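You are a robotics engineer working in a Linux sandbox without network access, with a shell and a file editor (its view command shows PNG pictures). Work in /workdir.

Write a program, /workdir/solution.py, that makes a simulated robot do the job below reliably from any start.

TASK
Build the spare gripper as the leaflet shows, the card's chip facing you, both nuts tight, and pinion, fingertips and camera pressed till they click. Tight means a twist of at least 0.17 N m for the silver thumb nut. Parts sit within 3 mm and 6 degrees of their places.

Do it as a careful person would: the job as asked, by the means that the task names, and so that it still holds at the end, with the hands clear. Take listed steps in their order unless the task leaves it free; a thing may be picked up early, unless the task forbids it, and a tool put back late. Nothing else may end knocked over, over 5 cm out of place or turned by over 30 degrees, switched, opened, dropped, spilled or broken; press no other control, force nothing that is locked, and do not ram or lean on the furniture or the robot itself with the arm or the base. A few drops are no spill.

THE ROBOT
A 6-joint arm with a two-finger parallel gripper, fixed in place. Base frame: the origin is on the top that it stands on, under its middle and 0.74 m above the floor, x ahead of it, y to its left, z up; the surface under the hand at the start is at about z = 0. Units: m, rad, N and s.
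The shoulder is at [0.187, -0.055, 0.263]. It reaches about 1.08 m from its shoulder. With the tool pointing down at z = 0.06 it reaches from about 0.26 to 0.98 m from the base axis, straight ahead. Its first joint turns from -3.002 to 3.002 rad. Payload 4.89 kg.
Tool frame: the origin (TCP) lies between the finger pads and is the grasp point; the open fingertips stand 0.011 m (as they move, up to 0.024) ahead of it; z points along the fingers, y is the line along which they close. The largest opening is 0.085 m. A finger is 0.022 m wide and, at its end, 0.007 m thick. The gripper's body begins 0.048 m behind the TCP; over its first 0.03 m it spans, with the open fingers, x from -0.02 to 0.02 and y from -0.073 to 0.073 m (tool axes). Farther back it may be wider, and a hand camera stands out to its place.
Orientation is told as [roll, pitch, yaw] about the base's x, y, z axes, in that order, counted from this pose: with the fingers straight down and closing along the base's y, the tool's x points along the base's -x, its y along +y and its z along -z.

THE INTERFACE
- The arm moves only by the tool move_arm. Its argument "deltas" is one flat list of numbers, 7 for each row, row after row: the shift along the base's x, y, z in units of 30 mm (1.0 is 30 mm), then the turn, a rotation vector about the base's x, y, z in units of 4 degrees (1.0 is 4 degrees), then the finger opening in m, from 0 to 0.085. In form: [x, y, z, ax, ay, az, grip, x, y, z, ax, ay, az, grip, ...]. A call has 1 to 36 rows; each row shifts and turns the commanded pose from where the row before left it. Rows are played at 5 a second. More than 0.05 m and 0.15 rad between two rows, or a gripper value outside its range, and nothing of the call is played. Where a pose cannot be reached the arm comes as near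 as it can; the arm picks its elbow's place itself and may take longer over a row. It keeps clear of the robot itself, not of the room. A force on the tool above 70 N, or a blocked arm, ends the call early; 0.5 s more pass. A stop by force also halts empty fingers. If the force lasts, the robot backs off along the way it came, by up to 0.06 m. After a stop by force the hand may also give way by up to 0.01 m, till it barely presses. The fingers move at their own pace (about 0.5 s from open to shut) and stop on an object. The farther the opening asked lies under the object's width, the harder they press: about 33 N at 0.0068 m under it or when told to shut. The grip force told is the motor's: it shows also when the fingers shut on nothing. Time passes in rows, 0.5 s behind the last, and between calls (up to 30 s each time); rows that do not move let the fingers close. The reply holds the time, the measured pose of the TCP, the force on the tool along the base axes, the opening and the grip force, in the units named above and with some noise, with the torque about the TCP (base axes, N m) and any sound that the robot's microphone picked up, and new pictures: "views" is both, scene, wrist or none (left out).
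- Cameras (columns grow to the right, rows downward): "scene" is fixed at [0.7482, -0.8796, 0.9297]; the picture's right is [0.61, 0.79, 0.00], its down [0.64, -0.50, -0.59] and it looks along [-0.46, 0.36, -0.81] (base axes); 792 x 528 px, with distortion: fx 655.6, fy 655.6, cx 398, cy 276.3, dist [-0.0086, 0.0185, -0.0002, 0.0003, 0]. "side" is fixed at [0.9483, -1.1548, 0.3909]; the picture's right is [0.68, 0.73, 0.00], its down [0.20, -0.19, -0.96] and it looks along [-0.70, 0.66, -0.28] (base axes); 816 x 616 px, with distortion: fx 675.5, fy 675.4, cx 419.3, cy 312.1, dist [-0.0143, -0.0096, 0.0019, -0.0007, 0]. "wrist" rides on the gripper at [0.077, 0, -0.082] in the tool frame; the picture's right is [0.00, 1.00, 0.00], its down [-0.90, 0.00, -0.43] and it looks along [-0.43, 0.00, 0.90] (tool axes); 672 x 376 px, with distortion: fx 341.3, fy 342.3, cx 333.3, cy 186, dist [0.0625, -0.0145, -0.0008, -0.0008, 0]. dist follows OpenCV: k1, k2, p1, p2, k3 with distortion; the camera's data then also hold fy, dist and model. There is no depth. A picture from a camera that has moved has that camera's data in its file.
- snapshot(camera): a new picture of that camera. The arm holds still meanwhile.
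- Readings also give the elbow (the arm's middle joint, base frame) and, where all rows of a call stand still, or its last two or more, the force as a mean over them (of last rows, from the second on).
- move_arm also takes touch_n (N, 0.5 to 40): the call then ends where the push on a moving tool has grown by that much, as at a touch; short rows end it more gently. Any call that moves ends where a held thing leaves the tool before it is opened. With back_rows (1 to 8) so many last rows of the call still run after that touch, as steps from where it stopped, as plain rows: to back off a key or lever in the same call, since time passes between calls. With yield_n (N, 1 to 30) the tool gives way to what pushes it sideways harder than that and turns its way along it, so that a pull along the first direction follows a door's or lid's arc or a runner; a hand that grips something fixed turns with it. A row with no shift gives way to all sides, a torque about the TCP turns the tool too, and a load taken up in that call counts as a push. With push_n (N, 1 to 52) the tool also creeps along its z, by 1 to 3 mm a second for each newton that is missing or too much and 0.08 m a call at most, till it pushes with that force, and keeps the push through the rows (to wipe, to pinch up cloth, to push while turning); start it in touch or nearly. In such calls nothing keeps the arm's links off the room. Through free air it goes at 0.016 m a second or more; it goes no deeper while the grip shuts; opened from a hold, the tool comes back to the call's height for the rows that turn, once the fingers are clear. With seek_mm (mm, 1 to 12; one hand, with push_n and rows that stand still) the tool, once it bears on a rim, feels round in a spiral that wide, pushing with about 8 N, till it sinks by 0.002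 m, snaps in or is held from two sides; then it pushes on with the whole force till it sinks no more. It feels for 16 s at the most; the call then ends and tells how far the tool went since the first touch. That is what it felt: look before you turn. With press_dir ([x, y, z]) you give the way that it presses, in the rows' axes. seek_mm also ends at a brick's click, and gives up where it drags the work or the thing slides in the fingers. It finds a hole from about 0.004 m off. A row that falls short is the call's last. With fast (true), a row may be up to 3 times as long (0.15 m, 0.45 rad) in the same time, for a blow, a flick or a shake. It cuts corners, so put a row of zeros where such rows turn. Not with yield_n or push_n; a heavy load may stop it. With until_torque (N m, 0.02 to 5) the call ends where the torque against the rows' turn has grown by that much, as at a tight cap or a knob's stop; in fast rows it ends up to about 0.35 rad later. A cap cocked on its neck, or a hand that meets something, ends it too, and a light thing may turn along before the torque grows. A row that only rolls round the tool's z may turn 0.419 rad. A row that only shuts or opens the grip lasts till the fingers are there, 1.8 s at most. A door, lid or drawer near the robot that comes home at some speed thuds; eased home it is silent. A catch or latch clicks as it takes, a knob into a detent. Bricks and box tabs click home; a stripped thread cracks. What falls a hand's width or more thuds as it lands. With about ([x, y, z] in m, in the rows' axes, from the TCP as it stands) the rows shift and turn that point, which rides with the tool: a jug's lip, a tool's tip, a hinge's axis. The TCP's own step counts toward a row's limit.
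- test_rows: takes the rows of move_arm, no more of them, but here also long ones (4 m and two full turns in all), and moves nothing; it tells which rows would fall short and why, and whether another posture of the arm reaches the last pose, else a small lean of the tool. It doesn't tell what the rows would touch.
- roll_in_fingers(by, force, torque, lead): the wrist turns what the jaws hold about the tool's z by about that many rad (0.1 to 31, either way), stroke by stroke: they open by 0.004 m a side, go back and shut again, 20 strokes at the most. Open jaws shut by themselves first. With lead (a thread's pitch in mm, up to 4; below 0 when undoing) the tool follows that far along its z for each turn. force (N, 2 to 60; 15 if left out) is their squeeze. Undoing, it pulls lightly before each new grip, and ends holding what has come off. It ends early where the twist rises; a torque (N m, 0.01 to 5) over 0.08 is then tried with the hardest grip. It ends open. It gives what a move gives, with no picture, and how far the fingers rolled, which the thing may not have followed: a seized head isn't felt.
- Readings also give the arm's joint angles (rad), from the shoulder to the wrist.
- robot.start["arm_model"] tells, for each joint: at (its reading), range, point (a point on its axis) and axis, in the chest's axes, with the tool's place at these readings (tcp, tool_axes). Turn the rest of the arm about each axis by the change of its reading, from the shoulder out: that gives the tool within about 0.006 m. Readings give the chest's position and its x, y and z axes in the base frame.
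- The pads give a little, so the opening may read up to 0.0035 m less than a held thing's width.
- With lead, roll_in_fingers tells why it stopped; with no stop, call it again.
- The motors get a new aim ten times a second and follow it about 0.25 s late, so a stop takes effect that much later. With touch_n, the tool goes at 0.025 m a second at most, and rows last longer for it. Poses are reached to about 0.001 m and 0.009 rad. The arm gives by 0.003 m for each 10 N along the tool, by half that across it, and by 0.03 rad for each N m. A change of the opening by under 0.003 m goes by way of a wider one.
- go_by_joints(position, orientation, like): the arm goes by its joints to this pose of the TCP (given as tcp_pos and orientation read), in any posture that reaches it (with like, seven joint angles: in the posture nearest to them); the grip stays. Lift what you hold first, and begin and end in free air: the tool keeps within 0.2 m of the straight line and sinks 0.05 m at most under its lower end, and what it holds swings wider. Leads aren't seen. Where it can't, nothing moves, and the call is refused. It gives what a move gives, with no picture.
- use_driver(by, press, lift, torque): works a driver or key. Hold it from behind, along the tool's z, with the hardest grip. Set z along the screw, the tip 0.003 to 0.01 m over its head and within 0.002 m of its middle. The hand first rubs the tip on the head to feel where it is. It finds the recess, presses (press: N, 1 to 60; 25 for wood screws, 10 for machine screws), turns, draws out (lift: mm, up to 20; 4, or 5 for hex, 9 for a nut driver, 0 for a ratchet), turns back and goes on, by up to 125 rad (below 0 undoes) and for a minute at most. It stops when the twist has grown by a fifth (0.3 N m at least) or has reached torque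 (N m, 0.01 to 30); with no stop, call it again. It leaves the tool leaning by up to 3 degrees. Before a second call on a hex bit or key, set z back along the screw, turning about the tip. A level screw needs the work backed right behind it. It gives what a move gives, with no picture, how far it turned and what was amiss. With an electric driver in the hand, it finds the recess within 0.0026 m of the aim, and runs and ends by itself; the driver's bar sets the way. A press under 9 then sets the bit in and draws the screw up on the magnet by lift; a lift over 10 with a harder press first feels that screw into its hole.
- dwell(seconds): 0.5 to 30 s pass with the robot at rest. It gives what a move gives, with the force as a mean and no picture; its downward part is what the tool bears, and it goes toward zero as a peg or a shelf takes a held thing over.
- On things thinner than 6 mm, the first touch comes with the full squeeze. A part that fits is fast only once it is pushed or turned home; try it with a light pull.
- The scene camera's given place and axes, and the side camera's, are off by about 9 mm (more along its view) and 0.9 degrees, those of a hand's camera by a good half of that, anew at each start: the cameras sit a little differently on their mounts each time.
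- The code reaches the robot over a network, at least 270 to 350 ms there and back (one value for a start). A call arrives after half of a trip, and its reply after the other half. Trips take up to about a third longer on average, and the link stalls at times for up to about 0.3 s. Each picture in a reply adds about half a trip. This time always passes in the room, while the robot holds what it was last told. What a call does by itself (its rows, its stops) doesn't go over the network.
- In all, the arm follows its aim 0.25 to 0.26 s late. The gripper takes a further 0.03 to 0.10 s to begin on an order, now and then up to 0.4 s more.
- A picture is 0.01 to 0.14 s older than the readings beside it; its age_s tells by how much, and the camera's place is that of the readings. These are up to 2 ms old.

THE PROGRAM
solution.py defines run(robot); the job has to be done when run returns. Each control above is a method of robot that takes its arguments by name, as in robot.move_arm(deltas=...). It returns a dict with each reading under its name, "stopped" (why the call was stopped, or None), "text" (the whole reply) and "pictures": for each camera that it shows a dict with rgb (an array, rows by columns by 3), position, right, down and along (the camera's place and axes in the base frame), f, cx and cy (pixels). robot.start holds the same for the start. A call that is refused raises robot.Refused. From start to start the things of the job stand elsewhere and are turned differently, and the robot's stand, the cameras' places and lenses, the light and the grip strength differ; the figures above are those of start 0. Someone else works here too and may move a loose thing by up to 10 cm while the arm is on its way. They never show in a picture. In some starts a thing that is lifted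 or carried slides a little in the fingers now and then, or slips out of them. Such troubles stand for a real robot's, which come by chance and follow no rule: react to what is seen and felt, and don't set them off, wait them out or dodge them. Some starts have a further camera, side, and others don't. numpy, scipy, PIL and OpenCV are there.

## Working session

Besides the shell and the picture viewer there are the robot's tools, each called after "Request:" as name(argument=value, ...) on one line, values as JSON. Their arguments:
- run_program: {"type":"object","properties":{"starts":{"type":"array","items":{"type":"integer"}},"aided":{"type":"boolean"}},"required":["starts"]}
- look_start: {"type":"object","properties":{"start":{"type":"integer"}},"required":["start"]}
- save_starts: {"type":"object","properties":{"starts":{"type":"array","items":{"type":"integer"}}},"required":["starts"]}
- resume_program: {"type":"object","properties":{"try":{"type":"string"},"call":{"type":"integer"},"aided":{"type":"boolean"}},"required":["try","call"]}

Start 0 reads:
time: 0.0
tcp_pos: [-0.0324, -0.5495, 0.3394]
orientation: [0.0, 0.0, 0.0]
force: [-1.0, -0.3, 0.2]
moment: [-0.01, 0.0, 0.02]
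opening: 0.0851
finger_force: 0.1
joint angles: [-1.979, 0.147, 0.0, 1.688, 1.834, 1.571, -1.979]
elbow: [0.0426, -0.0616, 0.6842]
chest position: [0.0001, -0.0, 0.2629]
chest axes: [[1.0, 0.0, 0.0], [0.0, 1.0, 0.0], [0.0, 0.0, 1.0]]
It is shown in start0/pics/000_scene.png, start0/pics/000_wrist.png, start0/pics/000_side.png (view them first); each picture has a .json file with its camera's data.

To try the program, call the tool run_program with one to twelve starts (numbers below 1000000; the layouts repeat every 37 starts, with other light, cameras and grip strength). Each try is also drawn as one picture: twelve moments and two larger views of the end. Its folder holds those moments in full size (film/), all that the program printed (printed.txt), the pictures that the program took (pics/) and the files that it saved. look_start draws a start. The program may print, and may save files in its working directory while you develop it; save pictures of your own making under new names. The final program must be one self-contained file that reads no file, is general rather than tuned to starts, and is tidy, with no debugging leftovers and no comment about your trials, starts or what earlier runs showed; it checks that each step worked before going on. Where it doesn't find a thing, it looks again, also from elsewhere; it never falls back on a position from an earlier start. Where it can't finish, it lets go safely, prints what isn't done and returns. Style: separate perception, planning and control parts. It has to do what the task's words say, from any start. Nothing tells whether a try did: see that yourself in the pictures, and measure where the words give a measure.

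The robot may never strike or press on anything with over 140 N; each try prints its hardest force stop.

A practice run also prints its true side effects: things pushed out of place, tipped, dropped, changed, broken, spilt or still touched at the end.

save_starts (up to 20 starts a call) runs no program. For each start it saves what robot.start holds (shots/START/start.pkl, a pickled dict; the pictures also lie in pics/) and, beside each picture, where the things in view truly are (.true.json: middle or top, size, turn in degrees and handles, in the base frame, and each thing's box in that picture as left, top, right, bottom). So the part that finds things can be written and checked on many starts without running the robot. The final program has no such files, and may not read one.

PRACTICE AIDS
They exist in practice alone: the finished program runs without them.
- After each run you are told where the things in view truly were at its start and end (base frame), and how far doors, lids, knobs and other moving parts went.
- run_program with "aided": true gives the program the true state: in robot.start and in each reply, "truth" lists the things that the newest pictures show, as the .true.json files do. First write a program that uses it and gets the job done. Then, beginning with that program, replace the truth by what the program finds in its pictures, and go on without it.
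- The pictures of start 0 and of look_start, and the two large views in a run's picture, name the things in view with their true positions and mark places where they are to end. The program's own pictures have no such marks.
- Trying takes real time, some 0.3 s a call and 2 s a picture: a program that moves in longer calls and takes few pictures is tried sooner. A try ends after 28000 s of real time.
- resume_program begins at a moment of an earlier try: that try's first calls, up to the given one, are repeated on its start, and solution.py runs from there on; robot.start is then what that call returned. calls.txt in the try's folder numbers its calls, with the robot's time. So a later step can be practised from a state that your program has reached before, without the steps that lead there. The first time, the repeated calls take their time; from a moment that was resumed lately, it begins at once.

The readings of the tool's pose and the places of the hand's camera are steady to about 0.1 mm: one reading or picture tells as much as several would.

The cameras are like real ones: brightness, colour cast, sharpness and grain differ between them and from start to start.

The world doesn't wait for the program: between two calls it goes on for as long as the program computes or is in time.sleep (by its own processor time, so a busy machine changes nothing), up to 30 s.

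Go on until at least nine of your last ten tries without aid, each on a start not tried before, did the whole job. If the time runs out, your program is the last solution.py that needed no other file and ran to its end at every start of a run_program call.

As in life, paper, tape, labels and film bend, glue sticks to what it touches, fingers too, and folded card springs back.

```bash
cd /workdir; ls -laR . | head -50; cat start0/pics/*.json; nproc; free -g; python3 -V
```

```text
.:
total 16
drwxr-xr-x  4 agent agent 4096 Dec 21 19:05 .
drwxr-xr-x 22 root  root  4096 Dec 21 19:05 ..
drwxr-xr-x  2 agent agent 4096 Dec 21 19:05 pics
drwxr-xr-x  3 agent agent 4096 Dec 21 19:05 start0

./pics:
total 8
drwxr-xr-x 2 agent agent 4096 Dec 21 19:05 .
drwxr-xr-x 4 agent agent 4096 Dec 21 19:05 ..

./start0:
total 12
drwxr-xr-x 3 agent agent 4096 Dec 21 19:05 .
drwxr-xr-x 4 agent agent 4096 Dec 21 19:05 ..
drwxr-xr-x 2 agent agent 4096 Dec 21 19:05 pics

./start0/pics:
total 1588
drwxr-xr-x 2 agent agent   4096 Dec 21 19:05 .
drwxr-xr-x 3 agent agent   4096 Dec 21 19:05 ..
-rw-r--r-- 1 agent agent    276 Jan  1  1970 000_scene.json
-rw-r--r-- 1 agent agent 597984 Jan  1  1970 000_scene.png
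-rw-r--r-- 1 agent agent    277 Jan  1  1970 000_side.json
-rw-r--r-- 1 agent agent 667798 Jan  1  1970 000_side.png
-rw-r--r-- 1 agent agent    279 Jan  1  1970 000_wrist.json
-rw-r--r-- 1 agent agent 334890 Jan  1  1970 000_wrist.png
{"position": [0.7482, -0.8796, 0.9297], "right": [0.6149, 0.7886, 0.0], "down": [0.6376, -0.4972, -0.5884], "along": [-0.464, 0.3618, -0.8085], "f": 655.6, "cx": 398.0, "cy": 276.3, "fy": 655.6, "dist": [-0.0086, 0.0185, -0.0002, 0.0003, 0], "model": "radial", "age_s": 0.122}{"position": [0.9483, -1.1548, 0.3909], "right": [0.6843, 0.7292, 0.0], "down": [0.2006, -0.1882, -0.9614], "along": [-0.7011, 0.6579, -0.275], "f": 675.5, "cx": 419.3, "cy": 312.1, "fy": 675.4, "dist": [-0.0143, -0.0096, 0.0019, -0.0007, 0], "model": "radial", "age_s": 0.107}{"position": [-0.1088, -0.5495, 0.4205], "right": [0.0011, 1.0, -0.0007], "down": [0.9029, -0.0008, 0.4299], "along": [0.4299, -0.0012, -0.9029], "f": 341.3, "cx": 333.3, "cy": 186.0, "fy": 342.3, "dist": [0.0625, -0.0145, -0.0008, -0.0008, 0], "model": "radial", "age_s": 0.039}2
               total        used        free      shared  buff/cache   available
Mem:               3           0           3           0           0           3
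Swap:              0           0           0
Python 3.13.15
```

View /workdir/start0/pics/000_scene.png

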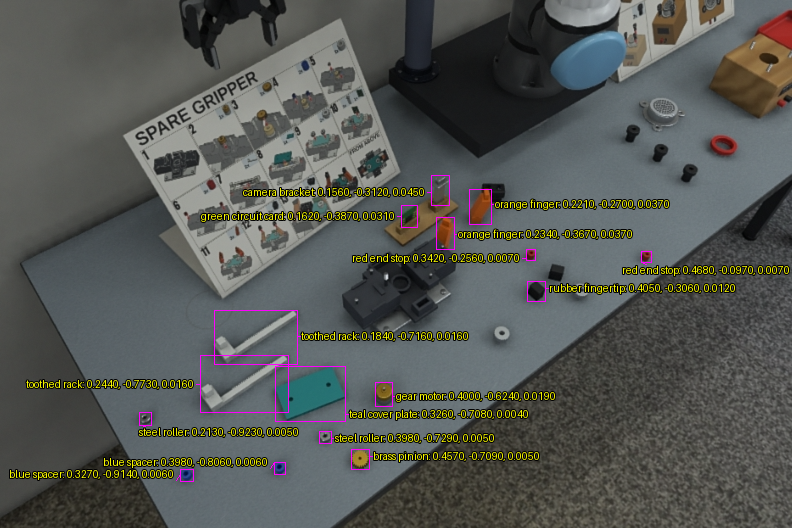

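View /workdir/start0/pics/000_wrist.png

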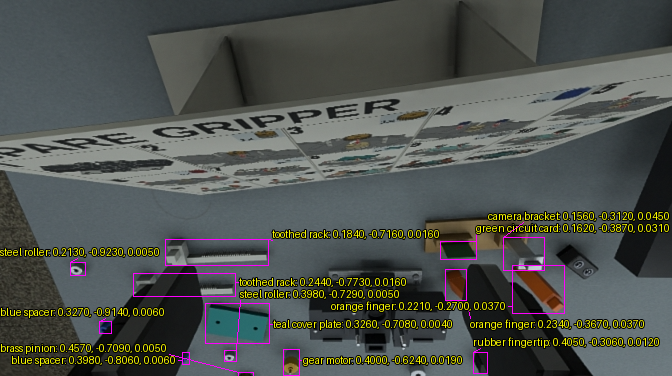

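View /workdir/start0/pics/000_side.png

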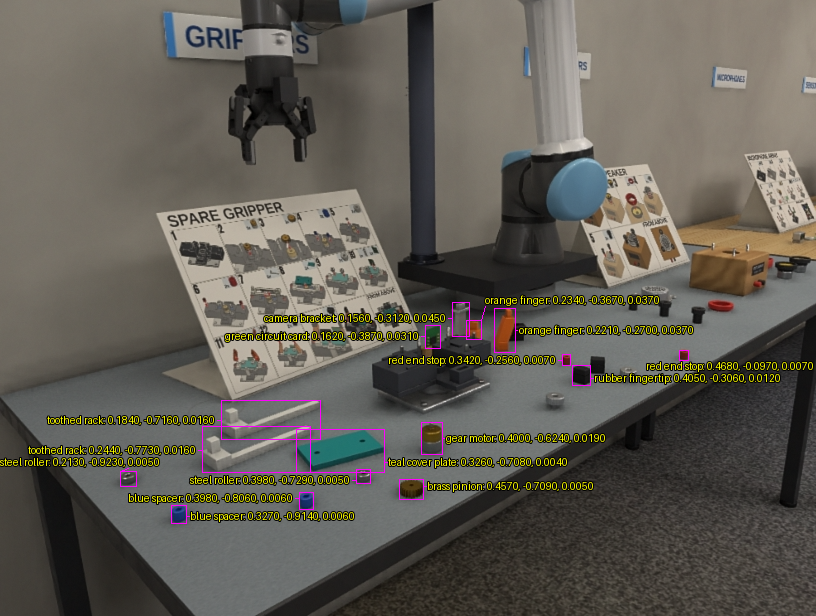

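Request:
save_starts(starts=[0,1,2,3,4,5,6,7,8,9,10,11,12,13,14,15,16,17,18,19])

```text
shots/0: start.pkl, pics/000_scene.true.json, pics/000_wrist.true.json, pics/000_side.true.json
shots/1: start.pkl, pics/000_scene.true.json, pics/000_wrist.true.json, pics/000_side.true.json
shots/2: start.pkl, pics/000_scene.true.json, pics/000_wrist.true.json, pics/000_side.true.json
shots/3: start.pkl, pics/000_scene.true.json, pics/000_wrist.true.json, pics/000_side.true.json
shots/4: start.pkl, pics/000_scene.true.json, pics/000_wrist.true.json, pics/000_side.true.json
shots/5: start.pkl, pics/000_scene.true.json, pics/000_wrist.true.json, pics/000_side.true.json
shots/6: start.pkl, pics/000_scene.true.json, pics/000_wrist.true.json, pics/000_side.true.json
shots/7: start.pkl, pics/000_scene.true.json, pics/000_wrist.true.json, pics/000_side.true.json
shots/8: start.pkl, pics/000_scene.true.json, pics/000_wrist.true.json, pics/000_side.true.json
shots/9: start.pkl, pics/000_scene.true.json, pics/000_wrist.true.json, pics/000_side.true.json
shots/10: start.pkl, pics/000_scene.true.json, pics/000_wrist.true.json, pics/000_side.true.json
shots/11: start.pkl, pics/000_scene.true.json, pics/000_wrist.true.json, pics/000_side.true.json
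shots/12: start.pkl, pics/000_scene.true.json, pics/000_wrist.true.json, pics/000_side.true.json
shots/13: start.pkl, pics/000_scene.true.json, pics/000_wrist.true.json, pics/000_side.true.json
shots/14: start.pkl, pics/000_scene.true.json, pics/000_wrist.true.json, pics/000_side.true.json
shots/15: start.pkl, pics/000_scene.true.json, pics/000_wrist.true.json, pics/000_side.true.json
shots/16: start.pkl, pics/000_scene.true.json, pics/000_wrist.true.json, pics/000_side.true.json
shots/17: start.pkl, pics/000_scene.true.json, pics/000_wrist.true.json, pics/000_side.true.json
shots/18: start.pkl, pics/000_scene.true.json, pics/000_wrist.true.json, pics/000_side.true.json
shots/19: start.pkl, pics/000_scene.true.json, pics/000_wrist.true.json, pics/000_side.true.json
```

Request:
save_starts(starts=[20,21,22,23,24,25,26,27,28,29,30,31,32,33,34,35,36,37,38,39])

```text
shots/20: start.pkl, pics/000_scene.true.json, pics/000_wrist.true.json, pics/000_side.true.json
shots/21: start.pkl, pics/000_scene.true.json, pics/000_wrist.true.json, pics/000_side.true.json
shots/22: start.pkl, pics/000_scene.true.json, pics/000_wrist.true.json, pics/000_side.true.json
shots/23: start.pkl, pics/000_scene.true.json, pics/000_wrist.true.json, pics/000_side.true.json
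shots/24: start.pkl, pics/000_scene.true.json, pics/000_wrist.true.json, pics/000_side.true.json
shots/25: start.pkl, pics/000_scene.true.json, pics/000_wrist.true.json, pics/000_side.true.json
shots/26: start.pkl, pics/000_scene.true.json, pics/000_wrist.true.json, pics/000_side.true.json
shots/27: start.pkl, pics/000_scene.true.json, pics/000_wrist.true.json, pics/000_side.true.json
shots/28: start.pkl, pics/000_scene.true.json, pics/000_wrist.true.json, pics/000_side.true.json
shots/29: start.pkl, pics/000_scene.true.json, pics/000_wrist.true.json, pics/000_side.true.json
shots/30: start.pkl, pics/000_scene.true.json, pics/000_wrist.true.json, pics/000_side.true.json
shots/31: start.pkl, pics/000_scene.true.json, pics/000_wrist.true.json, pics/000_side.true.json
shots/32: start.pkl, pics/000_scene.true.json, pics/000_wrist.true.json, pics/000_side.true.json
shots/33: start.pkl, pics/000_scene.true.json, pics/000_wrist.true.json, pics/000_side.true.json
shots/34: start.pkl, pics/000_scene.true.json, pics/000_wrist.true.json, pics/000_side.true.json
shots/35: start.pkl, pics/000_scene.true.json, pics/000_wrist.true.json, pics/000_side.true.json
shots/36: start.pkl, pics/000_scene.true.json, pics/000_wrist.true.json, pics/000_side.true.json
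shots/37: start.pkl, pics/000_scene.true.json, pics/000_wrist.true.json, pics/000_side.true.json
shots/38: start.pkl, pics/000_scene.true.json, pics/000_wrist.true.json, pics/000_side.true.json
shots/39: start.pkl, pics/000_scene.true.json, pics/000_wrist.true.json, pics/000_side.true.json
```

```bash
cd /workdir; ls -la shots/0 shots/0/pics; cat shots/0/pics/000_scene.true.json; echo; python3 -c "
import pickle
s=pickle.load(open('shots/0/start.pkl','rb'))
for k,v in s.items():
    if k!='pictures': print(k, v)
for k,v in s['pictures'].items():
    print(k,{a:(b if a!='rgb' else b.shape) for a,b in v.items()})
"; pip list 2>/dev/null
```

```text
shots/0:
total 3456
drwxr-xr-x  3 agent agent    4096 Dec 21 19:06 .
drwxr-xr-x 42 agent agent    4096 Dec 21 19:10 ..
drwxr-xr-x  2 agent agent    4096 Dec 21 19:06 pics
-rw-r--r--  1 agent agent 3523882 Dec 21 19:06 start.pkl

shots/0/pics:
total 1544
drwxr-xr-x 2 agent agent   4096 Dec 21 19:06 .
drwxr-xr-x 3 agent agent   4096 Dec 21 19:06 ..
-rw-r--r-- 1 agent agent    276 Jan  1  1970 000_scene.json
-rw-r--r-- 1 agent agent 572362 Jan  1  1970 000_scene.png
-rw-r--r-- 1 agent agent   2795 Jan  1  1970 000_scene.true.json
-rw-r--r-- 1 agent agent    277 Jan  1  1970 000_side.json
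-rw-r--r-- 1 agent agent 654054 Jan  1  1970 000_side.png
-rw-r--r-- 1 agent agent   2795 Jan  1  1970 000_side.true.json
-rw-r--r-- 1 agent agent    279 Jan  1  1970 000_wrist.json
-rw-r--r-- 1 agent agent 318300 Jan  1  1970 000_wrist.png
-rw-r--r-- 1 agent agent   2734 Jan  1  1970 000_wrist.true.json
{"time_s": 0.0, "things": [{"name": "gear motor", "centre": [0.4, -0.624, 0.019], "size": [0.025, 0.025, 0.037], "yaw": 101.0, "tilt": 0, "foot_top_z": [0.0, 0.037], "box": [375, 382, 392, 406]}, {"name": "teal cover plate", "centre": [0.326, -0.708, 0.004], "size": [0.092, 0.056, 0.008], "yaw": 76.0, "tilt": 0, "foot_top_z": [0.0, 0.008], "box": [275, 366, 345, 421]}, {"name": "blue spacer", "centre": [0.398, -0.806, 0.006], "size": [0.014, 0.014, 0.012], "yaw": 69.0, "tilt": 0, "foot_top_z": [0.0, 0.012], "box": [274, 462, 285, 474]}, {"name": "steel roller", "centre": [0.398, -0.729, 0.005], "size": [0.016, 0.016, 0.009], "yaw": 72.0, "tilt": 0, "foot_top_z": [0.0, 0.009], "box": [319, 431, 331, 443]}, {"name": "red end stop", "centre": [0.342, -0.256, 0.007], "size": [0.014, 0.014, 0.014], "yaw": 122.0, "tilt": 0, "foot_top_z": [0.0, 0.014], "box": [526, 249, 535, 260]}, {"name": "toothed rack", "centre": [0.244, -0.773, 0.016], "size": [0.134, 0.035, 0.031], "yaw": 92.0, "tilt": 0, "foot_top_z": [0.0, 0.031], "box": [200, 355, 288, 412]}, {"name": "orange finger", "centre": [0.234, -0.367, 0.037], "size": [0.03, 0.02, 0.073], "yaw": 110.0, "tilt": 0, "foot_top_z": [0.0, 0.073], "box": [436, 217, 454, 249]}, {"name": "blue spacer", "centre": [0.327, -0.914, 0.006], "size": [0.014, 0.014, 0.012], "yaw": 125.0, "tilt": 0, "foot_top_z": [0.0, 0.012], "box": [180, 469, 193, 481]}, {"name": "steel roller", "centre": [0.213, -0.923, 0.005], "size": [0.016, 0.016, 0.009], "yaw":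 83.0, "tilt": 0, "foot_top_z": [0.0, 0.009], "box": [139, 412, 151, 425]}, {"name": "red end stop", "centre": [0.468, -0.097, 0.007], "size": [0.014, 0.014, 0.014], "yaw": 65.0, "tilt": 0, "foot_top_z": [0.0, 0.014], "box": [641, 251, 651, 262]}, {"name": "toothed rack", "centre": [0.184, -0.716, 0.016], "size": [0.134, 0.035, 0.031], "yaw": 92.0, "tilt": 0, "foot_top_z": [0.0, 0.031], "box": [214, 310, 297, 364]}, {"name": "orange finger", "centre": [0.221, -0.27, 0.037], "size": [0.03, 0.02, 0.073], "yaw": 55.0, "tilt": 0, "foot_top_z": [0.0, 0.073], "box": [469, 189, 491, 224]}, {"name": "green circuit card", "centre": [0.162, -0.387, 0.031], "size": [0.036, 0.003, 0.046], "yaw": 94.0, "tilt": 1, "foot_top_z": [0.008, 0.054], "box": [401, 205, 417, 227]}, {"name": "camera bracket", "centre": [0.156, -0.312, 0.045], "size": [0.028, 0.018, 0.073], "yaw": 94.0, "tilt": 0, "foot_top_z": [0.008, 0.081], "box": [431, 175, 449, 205]}, {"name": "brass pinion", "centre": [0.457, -0.709, 0.005], "size": [0.024, 0.024, 0.009], "yaw": 104.0, "tilt": 0, "foot_top_z": [0.0, 0.009], "box": [351, 449, 369, 469]}, {"name": "rubber fingertip", "centre": [0.405, -0.306, 0.012], "size": [0.016, 0.022, 0.024], "yaw": 91.0, "tilt": 0, "foot_top_z": [0.0, 0.024], "box": [527, 281, 545, 301]}]}
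stopped None
text time: 0.0
tcp_pos: [-0.0324, -0.5495, 0.3394]
orientation: [0.0, 0.0, 0.0]
force: [-1.0, -0.3, 0.2]
moment: [-0.01, 0.0, 0.02]
opening: 0.0851
finger_force: 0.1
joint angles: [-1.979, 0.147, 0.0, 1.688, 1.834, 1.571, -1.979]
elbow: [0.0426, -0.0616, 0.6842]
chest position: [0.0001, -0.0, 0.2629]
chest axes: [[1.0, 0.0, 0.0], [0.0, 1.0, 0.0], [0.0, 0.0, 1.0]]
time 0.0
tcp_pos [-0.0324, -0.5495, 0.3394]
orientation [0.0, 0.0, 0.0]
force [-1.0, -0.3, 0.2]
moment [-0.01, 0.0, 0.02]
opening 0.0851
finger_force 0.1
joint angles [-1.979, 0.147, 0.0, 1.688, 1.834, 1.571, -1.979]
elbow [0.0426, -0.0616, 0.6842]
chest position [0.0001, -0.0, 0.2629]
chest axes [[1.0, 0.0, 0.0], [0.0, 1.0, 0.0], [0.0, 0.0, 1.0]]
arm_model {'at': [-1.98008, 0.14713, 0.0, 1.68686, 1.83399, 1.5708, -1.97973], 'range': [[-2.96706, 2.96706], [-1.65806, 1.95477], [0.0, 0.0], [0.03491, 2.86234], [-1.15192, 4.76475], [-2.96706, 2.96706], [-3.05433, 3.05433]], 'point': [[0.06, 0.0, 0.0], [0.1866, -0.0549, 0.0], [0.1866, -0.0549, 0.0], [0.0416, -0.0599, 0.4204], [-0.109, -0.4072, 0.3185], [0.0075, -0.4577, 0.3185], [-0.0323, -0.5495, 0.2185]], 'axis': [[0.0, 0.0, 1.0], [0.9174, -0.3979, 0.0], [0.0, 0.0, 0.0], [0.9174, -0.3979, 0.0], [-0.9174, 0.3979, 0.0], [0.3979, 0.9174, -0.0001], [0.0, -0.0001, -1.0]], 'slides': [False, False, False, False, False, False, False], 'tcp': [-0.0323, -0.5495, 0.0764], 'tool_axes': [[-1.0, 0.0002, 0.0], [0.0002, 1.0, -0.0001], [0.0, -0.0001, -1.0]]}
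scene {'position': array([ 0.7482, -0.8796,  0.9297]), 'right': array([0.6149, 0.7886, 0.    ]), 'down': array([ 0.6376, -0.4972, -0.5884]), 'along': array([-0.464 ,  0.3618, -0.8085]), 'f': 655.6, 'cx': 398.0, 'cy': 276.3, 'fy': 655.6, 'dist': array([-0.0086,  0.0185, -0.0002,  0.0003,  0.    ]), 'model': 'radial', 'age_s': 0.122, 'rgb': (528, 792, 3)}
wrist {'position': array([-0.1088, -0.5495,  0.4205]), 'right': array([ 1.1e-03,  1.0e+00, -7.0e-04]), 'down': array([ 9.029e-01, -8.000e-04,  4.299e-01]), 'along': array([ 0.4299, -0.0012, -0.9029]), 'f': 341.3, 'cx': 333.3, 'cy': 186.0, 'fy': 342.3, 'dist': array([ 0.0625, -0.0145, -0.0008, -0.0008,  0.    ]), 'model': 'radial', 'age_s': 0.039, 'rgb': (376, 672, 3)}
side {'position': array([ 0.9483, -1.1548,  0.3909]), 'right': array([0.6843, 0.7292, 0.    ]), 'down': array([ 0.2006, -0.1882, -0.9614]), 'along': array([-0.7011,  0.6579, -0.275 ]), 'f': 675.5, 'cx': 419.3, 'cy': 312.1, 'fy': 675.4, 'dist': array([-0.0143, -0.0096,  0.0019, -0.0007,  0.    ]), 'model': 'radial', 'age_s': 0.107, 'rgb': (616, 816, 3)}
```

```bash
cd /workdir; python3 -c "
import numpy, scipy, cv2, PIL; print(numpy.__version__, scipy.__version__, cv2.__version__, PIL.__version__)
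import importlib
for m in ['matplotlib','torch','sklearn','numba','mujoco','skimage']:
    try: importlib.import_module(m); print(m,'ok')
    except Exception as e: print(m,'no')
"; which gcc cc g++ clang; mkdir -p tmp; python3 -c "
import cv2
a=cv2.imread('shots/0/pics/000_scene.png')
cv2.imwrite('tmp/a.png',cv2.resize(a[10:310,110:410],None,fx=4.5,fy=4.5,interpolation=cv2.INTER_CUBIC))
a=cv2.imread('shots/0/pics/000_side.png')
cv2.imwrite('tmp/b.png',cv2.resize(a[180:420,140:440],None,fx=5,fy=5,interpolation=cv2.INTER_CUBIC))
"
```

```text
2.3.5 1.16.1 4.12.0 12.3.0
matplotlib no
torch no
sklearn no
numba no
mujoco ok
skimage nowhich: no gcc in (/usr/local/sbin:/usr/local/bin:/usr/sbin:/usr/bin:/sbin:/bin)
which: no cc in (/usr/local/sbin:/usr/local/bin:/usr/sbin:/usr/bin:/sbin:/bin)
which: no g++ in (/usr/local/sbin:/usr/local/bin:/usr/sbin:/usr/bin:/sbin:/bin)
which: no clang in (/usr/local/sbin:/usr/local/bin:/usr/sbin:/usr/bin:/sbin:/bin)
```

View /workdir/tmp/b.png

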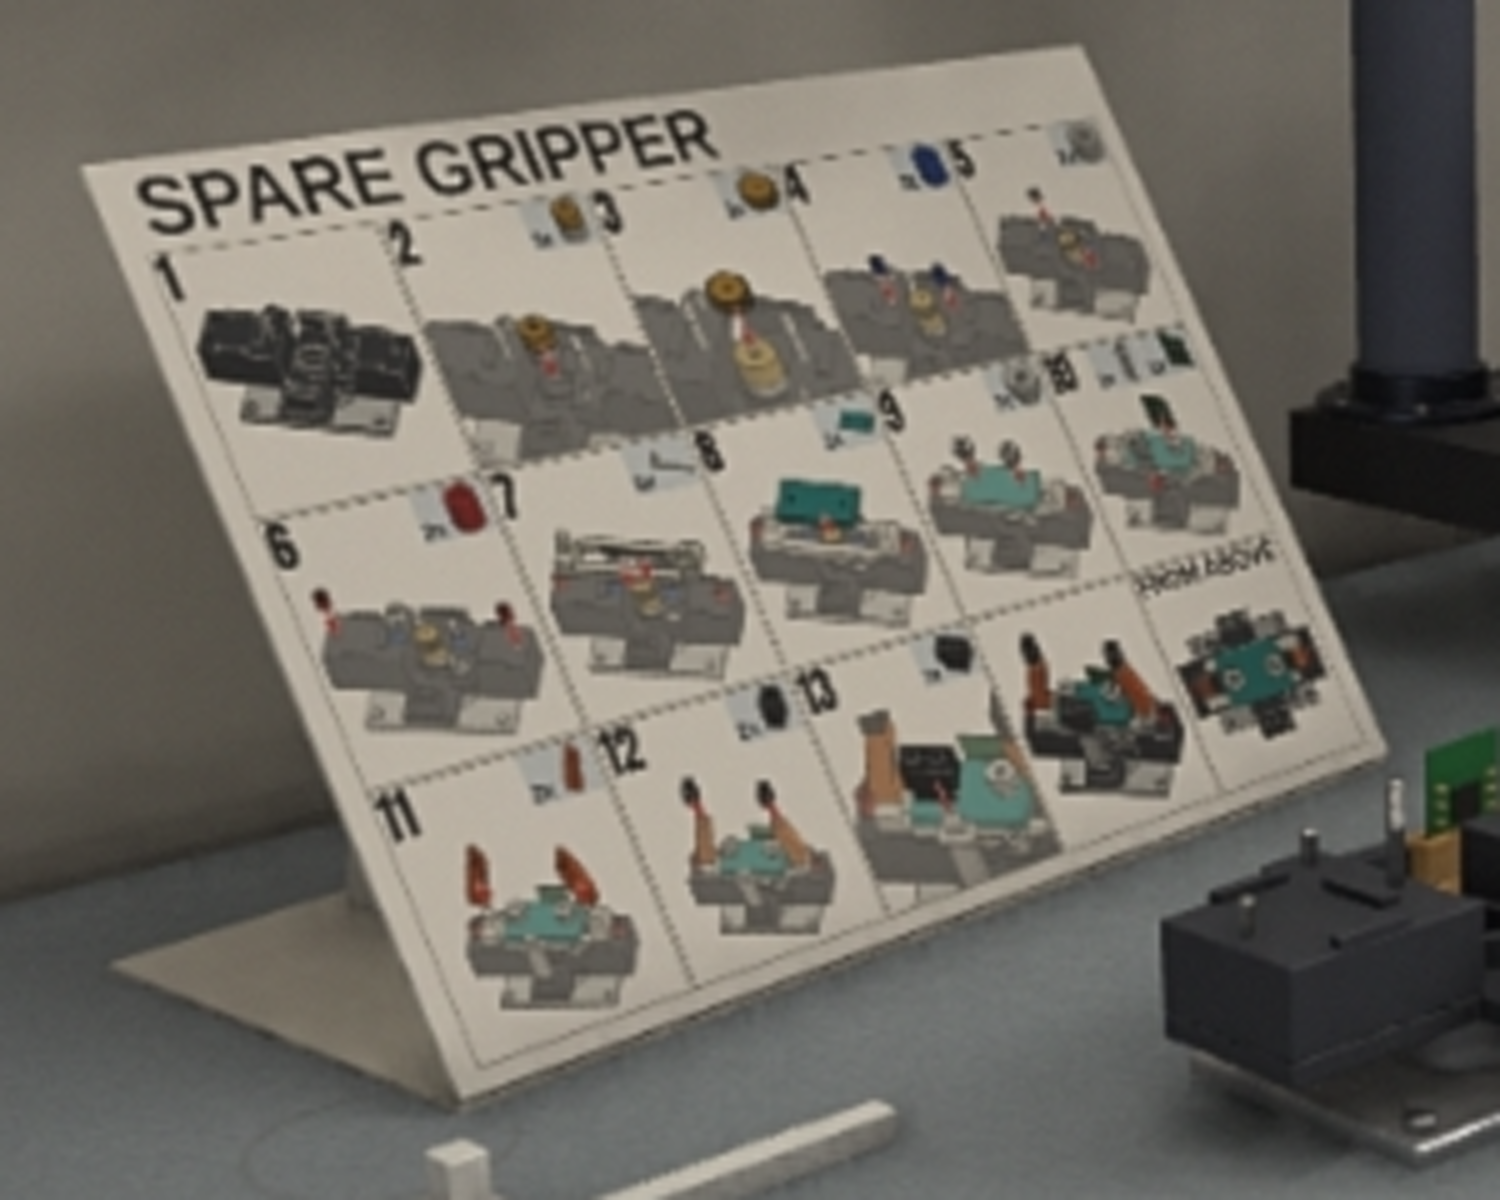

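```bash
cd /workdir; python3 -c "
import cv2, numpy as np, os
for g in range(4):
    ims=[]
    for s in range(g*6,g*6+6):
        a=cv2.imread(f'shots/{s}/pics/000_scene.png')
        print(s,a.shape, os.listdir(f'shots/{s}/pics'))
        a=cv2.resize(a,(792,528))
        cv2.putText(a,str(s),(10,30),0,1,(0,255,255),2)
        ims.append(a)
    cv2.imwrite(f'tmp/g{g}.png',np.vstack([np.hstack(ims[i:i+2]) for i in (0,2,4)]))
" | cut -c1-60
```

```text
0 (528, 792, 3) ['000_wrist.true.json', '000_scene.png', '00
1 (528, 792, 3) ['000_wrist.true.json', '000_scene.png', '00
2 (528, 792, 3) ['000_wrist.true.json', '000_scene.png', '00
3 (528, 792, 3) ['000_wrist.true.json', '000_scene.png', '00
4 (528, 792, 3) ['000_wrist.true.json', '000_scene.png', '00
5 (528, 792, 3) ['000_wrist.true.json', '000_scene.png', '00
6 (528, 792, 3) ['000_wrist.true.json', '000_scene.png', '00
7 (528, 792, 3) ['000_wrist.true.json', '000_scene.png', '00
8 (528, 792, 3) ['000_wrist.true.json', '000_scene.png', '00
9 (528, 792, 3) ['000_wrist.true.json', '000_scene.png', '00
10 (528, 792, 3) ['000_wrist.true.json', '000_scene.png', '0
11 (528, 792, 3) ['000_wrist.true.json', '000_scene.png', '0
12 (528, 792, 3) ['000_wrist.true.json', '000_scene.png', '0
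13 (528, 792, 3) ['000_wrist.true.json', '000_scene.png', '0
14 (528, 792, 3) ['000_wrist.true.json', '000_scene.png', '0
15 (528, 792, 3) ['000_wrist.true.json', '000_scene.png', '0
16 (528, 792, 3) ['000_wrist.true.json', '000_scene.png', '0
17 (528, 792, 3) ['000_wrist.true.json', '000_scene.png', '0
18 (528, 792, 3) ['000_wrist.true.json', '000_scene.png', '0
19 (528, 792, 3) ['000_wrist.true.json', '000_scene.png', '0
20 (528, 792, 3) ['000_wrist.true.json', '000_scene.png', '0
21 (528, 792, 3) ['000_wrist.true.json', '000_scene.png', '0
22 (528, 792, 3) ['000_wrist.true.json', '000_scene.png', '0
23 (528, 792, 3) ['000_wrist.true.json', '000_scene.png', '0
```

View /workdir/tmp/g0.png

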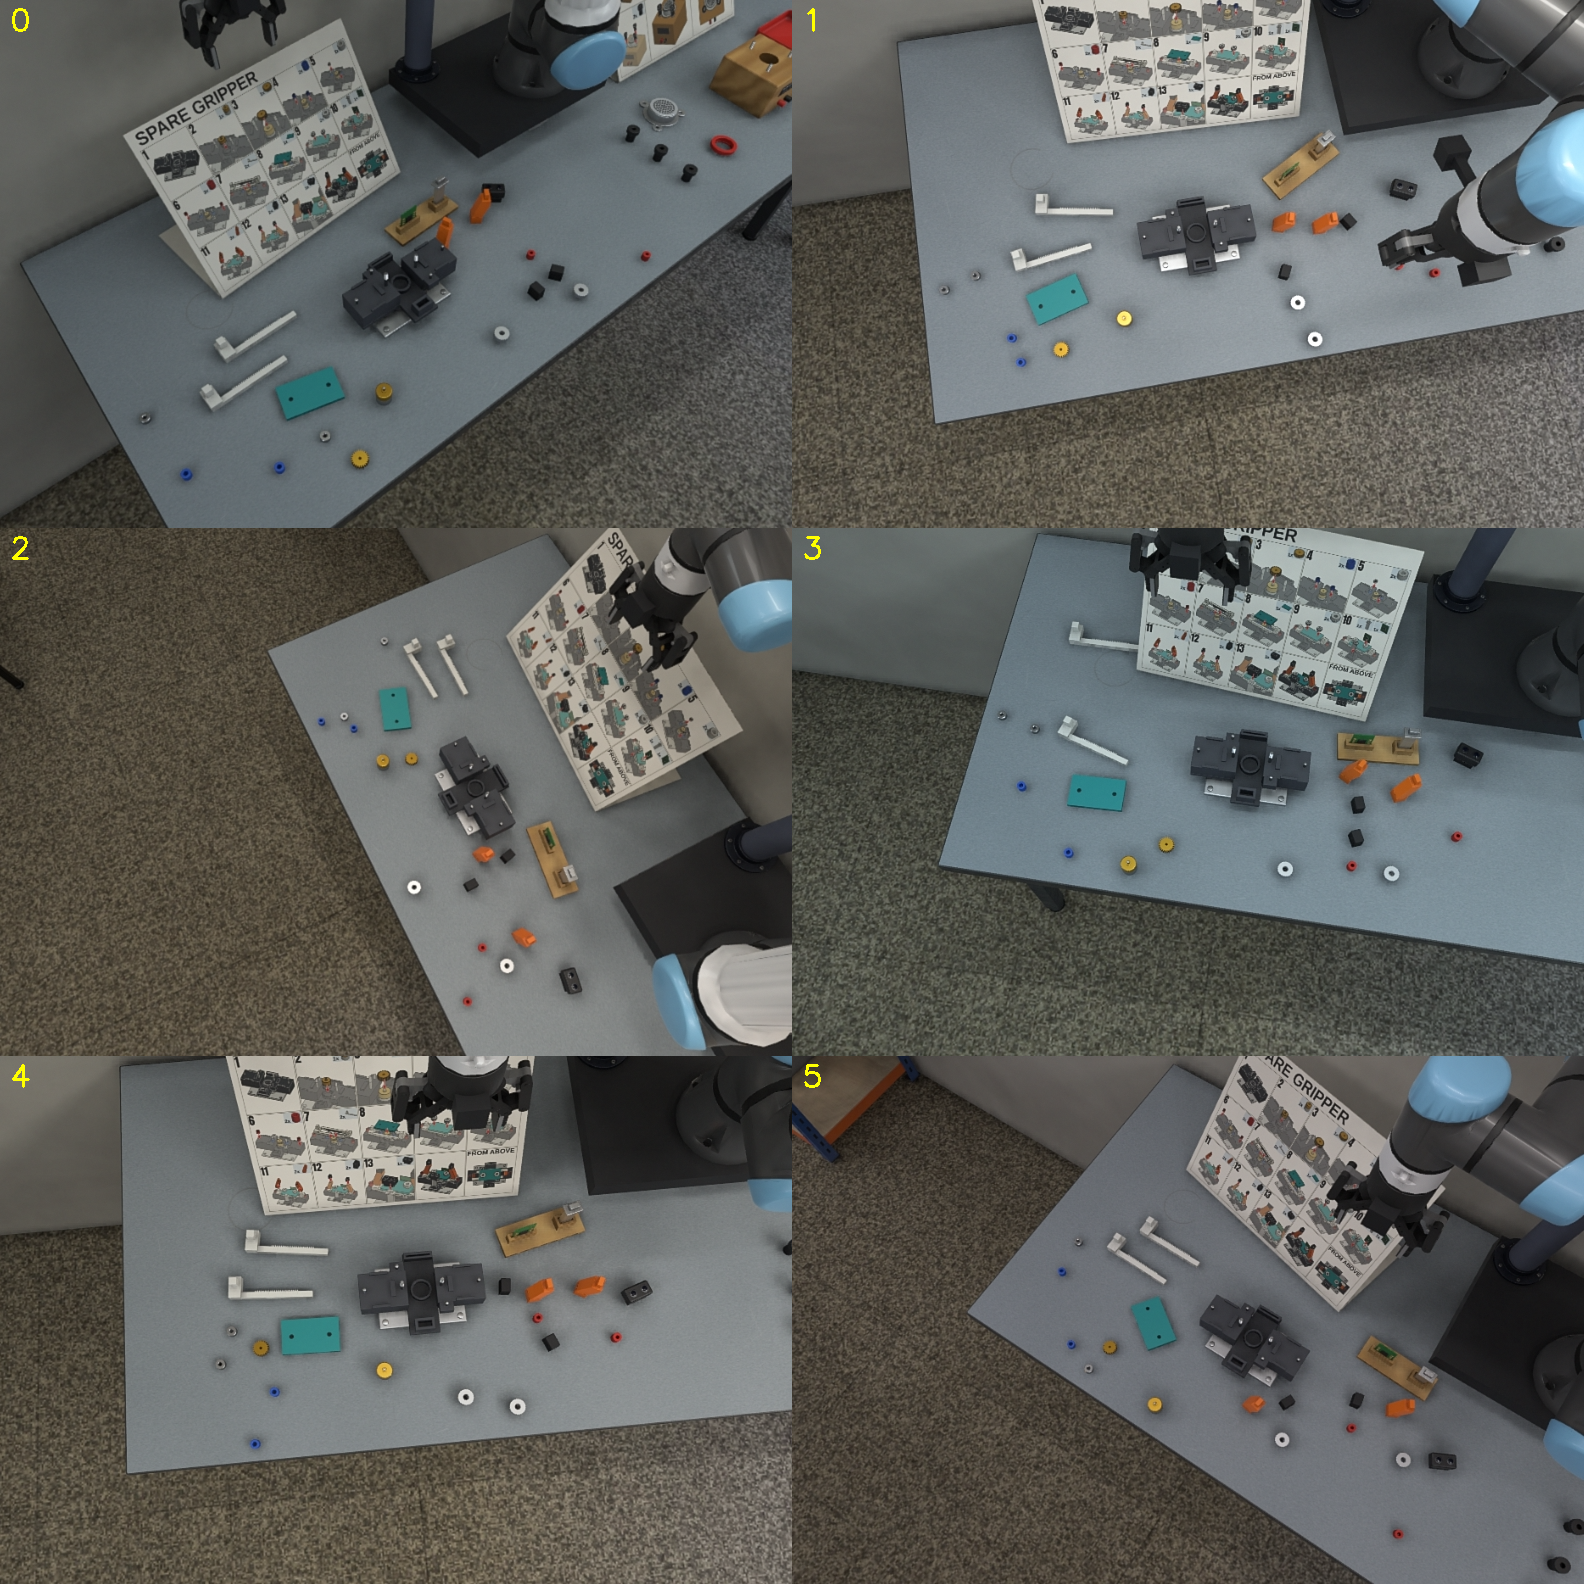

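```bash
cd /workdir; cat > tmp/stats.py <<'E'
import json,pickle,numpy as np,collections,os
D=collections.defaultdict(list)
for s in range(40):
    st=pickle.load(open(f'shots/{s}/start.pkl','rb'))
    seen={}
    for c in st['pictures']:
        for t in json.load(open(f'shots/{s}/pics/000_{c}.true.json'))['things']:
            seen[(t['name'],tuple(t['centre']))]=t
    w=st['pictures']['wrist']
    print(s,len(seen),list(st['pictures']),st['tcp_pos'],st['orientation'],st['joint angles'],st['chest position'],w['f'],w['rgb'].shape,st['pictures']['scene']['position'])
    for t in seen.values(): D[t['name']].append((s,t))
for n,L in D.items():
    c=np.array([t['centre'] for s,t in L]); z=np.array([t['size'] for s,t in L]); y=np.array([t['yaw'] for s,t in L])
    print(n,len(L),c.min(0),c.max(0),z.min(0),z.max(0),y.min(),y.max(), set(k for s,t in L for k in t))
E
python3 tmp/stats.py
```

```text
0 16 ['scene', 'wrist', 'side'] [-0.0324, -0.5495, 0.3394] [0.0, 0.0, 0.0] [-1.979, 0.147, 0.0, 1.688, 1.834, 1.571, -1.979] [0.0001, -0.0, 0.2629] 341.3 (376, 672, 3) [ 0.7482 -0.8796  0.9297]
1 16 ['scene', 'wrist', 'side'] [0.4207, -0.253, 0.3767] [0.0, 0.0, 0.0] [-0.922, -0.159, 0.0, 1.894, 1.735, 1.571, -0.92] [0.0002, 0.0, 0.2629] 341.3 (376, 672, 3) [ 0.5319 -0.5611  1.0924]
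2 16 ['scene', 'wrist', 'side'] [0.0263, -0.5258, 0.3168] [0.0, 0.0, 0.0] [-1.892, 0.091, 0.0, 1.81, 1.902, 1.571, -1.892] [0.0001, 0.0, 0.2631] 341.3 (376, 672, 3) [ 0.5573 -0.276   1.0403]
3 16 ['scene', 'wrist', 'side'] [0.1906, -0.6056, 0.3598] [0.0, 0.0, 0.0] [-1.576, 0.284, 0.0, 1.464, 1.749, 1.571, -1.576] [0.0001, -0.0002, 0.263] 341.3 (376, 672, 3) [ 0.7497 -0.5321  1.058 ]
4 16 ['scene', 'wrist', 'side'] [0.1569, -0.4494, 0.3437] [0.0, 0.0, 0.0] [-1.655, -0.093, 0.0, 1.922, 1.829, 1.571, -1.655] [0.0001, -0.0001, 0.2631] 341.3 (376, 672, 3) [ 0.5267 -0.5404  1.0362]
5 16 ['scene', 'wrist', 'side'] [0.1583, -0.4089, 0.3453] [0.0, 0.0, -0.002] [-1.66, -0.195, 0.0, 2.005, 1.81, 1.571, -1.658] [0.0003, -0.0002, 0.2628] 341.3 (376, 672, 3) [ 0.6184 -0.4008  1.0652]
6 16 ['scene', 'wrist', 'side'] [0.5903, -0.2314, 0.3543] [0.0, 0.0, 0.0] [-0.646, 0.188, 0.0, 1.597, 1.787, 1.571, -0.646] [0.0001, -0.0001, 0.263] 341.3 (376, 672, 3) [ 0.7961 -1.1152  0.7098]
7 16 ['scene', 'wrist', 'side'] [0.6226, 0.1522, 0.3209] [0.0, 0.0, 0.0] [0.031, 0.222, 0.0, 1.646, 1.868, 1.571, 0.031] [-0.0013, 0.0002, 0.2631] 341.3 (376, 672, 3) [ 0.7049 -0.4824  1.2016]
8 16 ['scene', 'wrist', 'side'] [0.3501, -0.3724, 0.2822] [0.0, 0.0, 0.0] [-1.197, -0.009, 0.0, 2.011, 2.002, 1.571, -1.196] [0.0, -0.0, 0.2629] 341.3 (376, 672, 3) [ 0.7913 -0.463   1.3578]
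9 16 ['scene', 'wrist', 'side'] [0.3123, -0.488, 0.3463] [0.0, 0.0, 0.0] [-1.34, 0.124, 0.0, 1.695, 1.819, 1.571, -1.34] [-0.0001, -0.0, 0.2631] 341.3 (376, 672, 3) [ 0.5876 -0.481   1.0614]
10 16 ['scene', 'wrist', 'side'] [0.589, -0.1838, 0.3263] [0.0, 0.0, 0.0] [-0.576, 0.162, 0.0, 1.703, 1.868, 1.571, -0.576] [0.0001, 0.0, 0.2629] 341.3 (376, 672, 3) [ 0.2293 -0.4795  1.0782]
11 16 ['scene', 'wrist', 'side'] [0.2005, -0.5056, 0.3467] [0.0, 0.0, 0.0] [-1.559, 0.066, 0.0, 1.759, 1.826, 1.571, -1.559] [0.0001, 0.0001, 0.2629] 341.3 (376, 672, 3) [ 0.6535 -0.5813  1.0394]
12 16 ['scene', 'wrist', 'side'] [0.025, -0.5564, 0.2907] [0.0, 0.0, -0.002] [-1.876, 0.185, 0.0, 1.773, 1.958, 1.571, -1.876] [-0.0001, 0.0001, 0.2631] 341.3 (376, 672, 3) [ 0.6081 -0.5132  1.1022]
13 16 ['scene', 'wrist', 'side'] [0.3428, -0.3899, 0.3218] [0.0, 0.0, 0.0] [-1.225, -0.021, 0.0, 1.915, 1.894, 1.571, -1.225] [0.0001, -0.0001, 0.263] 341.3 (376, 672, 3) [ 0.781  -0.9752  0.8247]
14 16 ['scene', 'wrist', 'side'] [0.2419, -0.4328, 0.319] [0.0, 0.0, 0.0] [-1.463, -0.049, 0.0, 1.948, 1.899, 1.571, -1.463] [-0.0, -0.0002, 0.263] 341.3 (376, 672, 3) [ 0.8038 -0.3371  1.4291]
15 16 ['scene', 'wrist', 'side'] [0.4007, -0.3889, 0.3431] [0.0, 0.0, 0.0] [-1.114, 0.049, 0.0, 1.785, 1.836, 1.571, -1.114] [0.0001, -0.0001, 0.263] 341.3 (376, 672, 3) [ 0.5281 -1.169   0.7698]
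16 16 ['scene', 'wrist', 'side'] [0.0937, -0.5194, 0.3326] [0.0, 0.0, 0.0] [-1.766, 0.065, 0.0, 1.798, 1.862, 1.571, -1.766] [-0.0002, 0.0001, 0.263] 341.3 (376, 672, 3) [ 0.802  -0.2337  1.3959]
17 16 ['scene', 'wrist', 'side'] [0.2273, -0.3762, 0.2812] [0.0, 0.0, 0.0] [-1.484, -0.164, 0.0, 2.152, 1.988, 1.571, -1.484] [0.0, 0.0, 0.2629] 341.3 (376, 672, 3) [ 0.5651 -0.6234  1.1069]
18 16 ['scene', 'wrist', 'side'] [0.4393, -0.295, 0.3571] [0.0, 0.0, 0.0] [-0.942, -0.045, 0.0, 1.845, 1.798, 1.571, -0.942] [-0.0013, -0.0002, 0.2629] 341.3 (376, 672, 3) [ 0.8562 -1.1574  1.1817]
19 16 ['scene', 'wrist', 'side'] [0.2569, -0.5777, 0.3086] [0.0, 0.0, 0.0] [-1.464, 0.291, 0.0, 1.588, 1.88, 1.571, -1.464] [-0.0001, 0.0, 0.2631] 341.3 (376, 672, 3) [ 0.625  -0.5281  1.0617]
20 16 ['scene', 'wrist', 'side'] [0.0426, -0.5437, 0.2952] [0.0, 0.0, 0.0] [-1.852, 0.15, 0.0, 1.801, 1.951, 1.571, -1.85] [-0.0001, 0.0001, 0.2631] 341.3 (376, 672, 3) [ 0.7275 -0.3149  1.3869]
21 16 ['scene', 'wrist', 'side'] [0.241, -0.5082, 0.3555] [0.0, 0.0, 0.0] [-1.48, 0.096, 0.0, 1.702, 1.798, 1.571, -1.48] [-0.0002, 0.0001, 0.2629] 341.3 (376, 672, 3) [ 0.4198 -0.2754  1.1012]
22 16 ['scene', 'wrist', 'side'] [-0.0262, -0.5194, 0.3209] [0.0, 0.0, -0.002] [-1.993, 0.087, 0.0, 1.803, 1.89, 1.571, -1.991] [-0.0002, 0.0001, 0.2632] 341.3 (376, 672, 3) [ 0.5896 -0.4607  1.06  ]
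23 16 ['scene', 'wrist', 'side'] [0.3537, -0.3199, 0.368] [-0.002, 0.0, 0.0] [-1.141, -0.171, 0.0, 1.927, 1.756, 1.571, -1.141] [0.0, -0.0, 0.2631] 341.3 (376, 672, 3) [ 0.6134 -0.5492  1.0969]
24 16 ['scene', 'wrist', 'side'] [0.5074, -0.1076, 0.3348] [0.0, 0.0, 0.0] [-0.531, -0.086, 0.0, 1.939, 1.855, 1.571, -0.531] [-0.0001, -0.0002, 0.263] 341.3 (376, 672, 3) [ 0.7481 -1.088   0.7824]
25 16 ['scene', 'wrist', 'side'] [0.3002, -0.3735, 0.3201] [0.0, 0.0, 0.0] [-1.306, -0.115, 0.0, 2.005, 1.89, 1.571, -1.306] [0.0002, -0.0001, 0.2631] 341.3 (376, 672, 3) [ 0.7438 -0.4949  1.0103]
26 16 ['scene', 'wrist', 'side'] [0.1537, -0.5355, 0.3451] [0.0, 0.0, 0.0] [-1.648, 0.112, 0.0, 1.712, 1.824, 1.571, -1.646] [-0.0001, 0.0, 0.2629] 341.3 (376, 672, 3) [ 0.7663 -0.4533  1.3686]
27 16 ['scene', 'wrist', 'side'] [0.3628, -0.2831, 0.277] [0.0, 0.0, 0.0] [-1.08, -0.15, 0.0, 2.154, 2.002, 1.571, -1.08] [0.0002, 0.0, 0.263] 341.3 (376, 672, 3) [ 0.6533 -0.6192  1.0483]
28 16 ['scene', 'wrist', 'side'] [0.3506, -0.264, 0.2949] [0.0, 0.0, 0.0] [-1.086, -0.23, 0.0, 2.166, 1.937, 1.571, -1.086] [0.0002, -0.0, 0.2632] 341.3 (376, 672, 3) [ 0.6496 -0.5477  1.0602]
29 16 ['scene', 'wrist', 'side'] [0.4628, -0.1647, 0.2853] [0.0, 0.0, 0.0] [-0.702, -0.105, 0.0, 2.091, 1.986, 1.571, -0.7] [0.0002, -0.0, 0.2629] 341.3 (376, 672, 3) [ 0.5329 -0.5291  1.0961]
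30 16 ['scene', 'wrist', 'side'] [0.2426, -0.4542, 0.3246] [0.0, 0.0, 0.0] [-1.466, -0.005, 0.0, 1.89, 1.885, 1.571, -1.466] [0.0, -0.0002, 0.263] 341.3 (376, 672, 3) [ 0.6847 -0.4843  1.0637]
31 16 ['scene', 'wrist', 'side'] [0.5771, -0.1799, 0.3425] [0.0, 0.0, 0.0] [-0.583, 0.122, 0.0, 1.707, 1.829, 1.571, -0.581] [-0.0001, -0.0001, 0.263] 341.3 (376, 672, 3) [ 0.6294 -0.4423  1.0471]
32 16 ['scene', 'wrist', 'side'] [0.2853, -0.4614, 0.2943] [0.0, 0.0, 0.0] [-1.381, 0.079, 0.0, 1.887, 1.965, 1.571, -1.381] [-0.0001, -0.0001, 0.2631] 341.3 (376, 672, 3) [ 0.7993 -1.181   0.7282]
33 16 ['scene', 'wrist', 'side'] [0.4643, -0.1308, 0.3056] [0.0, 0.0, 0.0] [-0.634, -0.154, 0.0, 2.077, 1.923, 1.571, -0.634] [-0.0002, -0.0, 0.263] 341.3 (376, 672, 3) [ 0.6831 -0.5767  1.0524]
34 16 ['scene', 'wrist', 'side'] [0.5742, -0.2879, 0.3157] [0.0, 0.0, 0.0] [-0.74, 0.237, 0.0, 1.639, 1.878, 1.571, -0.74] [-0.0, 0.0, 0.2631] 341.3 (376, 672, 3) [ 0.3484 -0.597   1.0834]
35 16 ['scene', 'wrist', 'side'] [0.6153, -0.1276, 0.2878] [0.0, 0.0, 0.0] [-0.464, 0.215, 0.0, 1.744, 1.958, 1.571, -0.463] [0.0, 0.0001, 0.263] 341.3 (376, 672, 3) [ 0.7212 -0.6885  1.4093]
36 16 ['scene', 'wrist', 'side'] [0.1615, -0.4072, 0.296] [0.0, 0.0, 0.0] [-1.651, -0.157, 0.0, 2.107, 1.95, 1.571, -1.651] [-0.0001, -0.0001, 0.2631] 341.3 (376, 672, 3) [ 0.5211 -0.5053  1.0877]
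37 16 ['scene', 'wrist', 'side'] [0.5688, -0.1458, 0.3533] [0.0, 0.0, 0.0] [-0.536, 0.073, 0.0, 1.733, 1.806, 1.571, -0.536] [-0.0001, 0.0001, 0.2631] 341.3 (376, 672, 3) [ 0.6478 -0.5665  1.0736]
38 16 ['scene', 'wrist', 'side'] [-0.0025, -0.5603, 0.3585] [0.0, 0.0, 0.0] [-1.922, 0.152, 0.0, 1.63, 1.784, 1.571, -1.922] [-0.0, -0.0, 0.2632] 341.3 (376, 672, 3) [ 0.8086 -0.4367  1.3706]
39 16 ['scene', 'wrist', 'side'] [0.0891, -0.4411, 0.3616] [0.0, 0.0, 0.0] [-1.813, -0.148, 0.0, 1.923, 1.777, 1.571, -1.813] [0.0001, -0.0, 0.263] 341.3 (376, 672, 3) [ 0.6381 -0.301   1.0223]
gear motor 40 [ 0.322 -0.674  0.018] [ 0.473 -0.52   0.019] [0.025 0.025 0.037] [0.025 0.025 0.037] 54.0 129.0 {'name', 'centre', 'yaw', 'box', 'tilt', 'foot_top_z', 'size'}
teal cover plate 40 [ 0.315 -0.741  0.004] [ 0.369 -0.601  0.004] [0.092 0.056 0.008] [0.092 0.056 0.008] 55.0 116.0 {'name', 'centre', 'yaw', 'box', 'tilt', 'foot_top_z', 'size'}
blue spacer 80 [ 0.282 -0.914  0.006] [ 0.481 -0.653  0.006] [0.014 0.014 0.012] [0.014 0.014 0.012] 50.0 125.0 {'name', 'centre', 'yaw', 'box', 'tilt', 'foot_top_z', 'size'}
steel roller 80 [ 0.213 -0.932  0.004] [ 0.476 -0.705  0.005] [0.016 0.016 0.009] [0.016 0.016 0.009] 53.0 129.0 {'name', 'centre', 'yaw', 'box', 'tilt', 'foot_top_z', 'size'}
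red end stop 80 [ 0.282 -0.319  0.007] [ 0.484 -0.052  0.007] [0.014 0.014 0.014] [0.014 0.014 0.014] 53.0 127.0 {'name', 'centre', 'yaw', 'box', 'tilt', 'foot_top_z', 'size'}
toothed rack 80 [ 0.04  -0.794  0.015] [ 0.295 -0.623  0.016] [0.134 0.035 0.031] [0.134 0.035 0.031] 70.0 122.0 {'name', 'centre', 'yaw', 'box', 'tilt', 'foot_top_z', 'size'}
orange finger 80 [ 0.176 -0.441  0.036] [ 0.395 -0.197  0.037] [0.03  0.02  0.073] [0.03  0.02  0.073] 51.0 126.0 {'name', 'centre', 'yaw', 'box', 'tilt', 'foot_top_z', 'size'}
green circuit card 40 [ 0.129 -0.409  0.031] [ 0.198 -0.253  0.031] [0.036 0.003 0.046] [0.036 0.003 0.046] 57.0 119.0 {'name', 'centre', 'yaw', 'box', 'tilt', 'foot_top_z', 'size'}
camera bracket 40 [ 0.132 -0.338  0.044] [ 0.21  -0.178  0.045] [0.028 0.018 0.073] [0.028 0.018 0.073] 57.0 119.0 {'name', 'centre', 'yaw', 'box', 'tilt', 'foot_top_z', 'size'}
brass pinion 40 [ 0.28  -0.807  0.004] [ 0.473 -0.598  0.005] [0.024 0.024 0.009] [0.024 0.024 0.009] 56.0 128.0 {'name', 'centre', 'yaw', 'box', 'tilt', 'foot_top_z', 'size'}
rubber fingertip 40 [ 0.248 -0.455  0.012] [ 0.472 -0.275  0.012] [0.016 0.022 0.024] [0.016 0.022 0.024] 53.0 127.0 {'name', 'centre', 'yaw', 'box', 'tilt', 'foot_top_z', 'size'}
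```

Request:
look_start(start=4)

```text
time: 0.0
tcp_pos: [0.1569, -0.4494, 0.3437]
orientation: [0.0, 0.0, 0.0]
force: [-0.5, 0.5, -0.4]
moment: [0.01, 0.02, 0.0]
opening: 0.0853
finger_force: 0.0
joint angles: [-1.655, -0.093, 0.0, 1.922, 1.829, 1.571, -1.655]
elbow: [0.0699, 0.0367, 0.6855]
chest position: [0.0001, -0.0001, 0.2631]
chest axes: [[1.0, 0.0, 0.0], [0.0, 1.0, 0.0], [0.0, 0.0, 1.0]]
pictures: runs/003_start4/pics/000_scene.png, runs/003_start4/pics/000_wrist.png, runs/003_start4/pics/000_side.png
```

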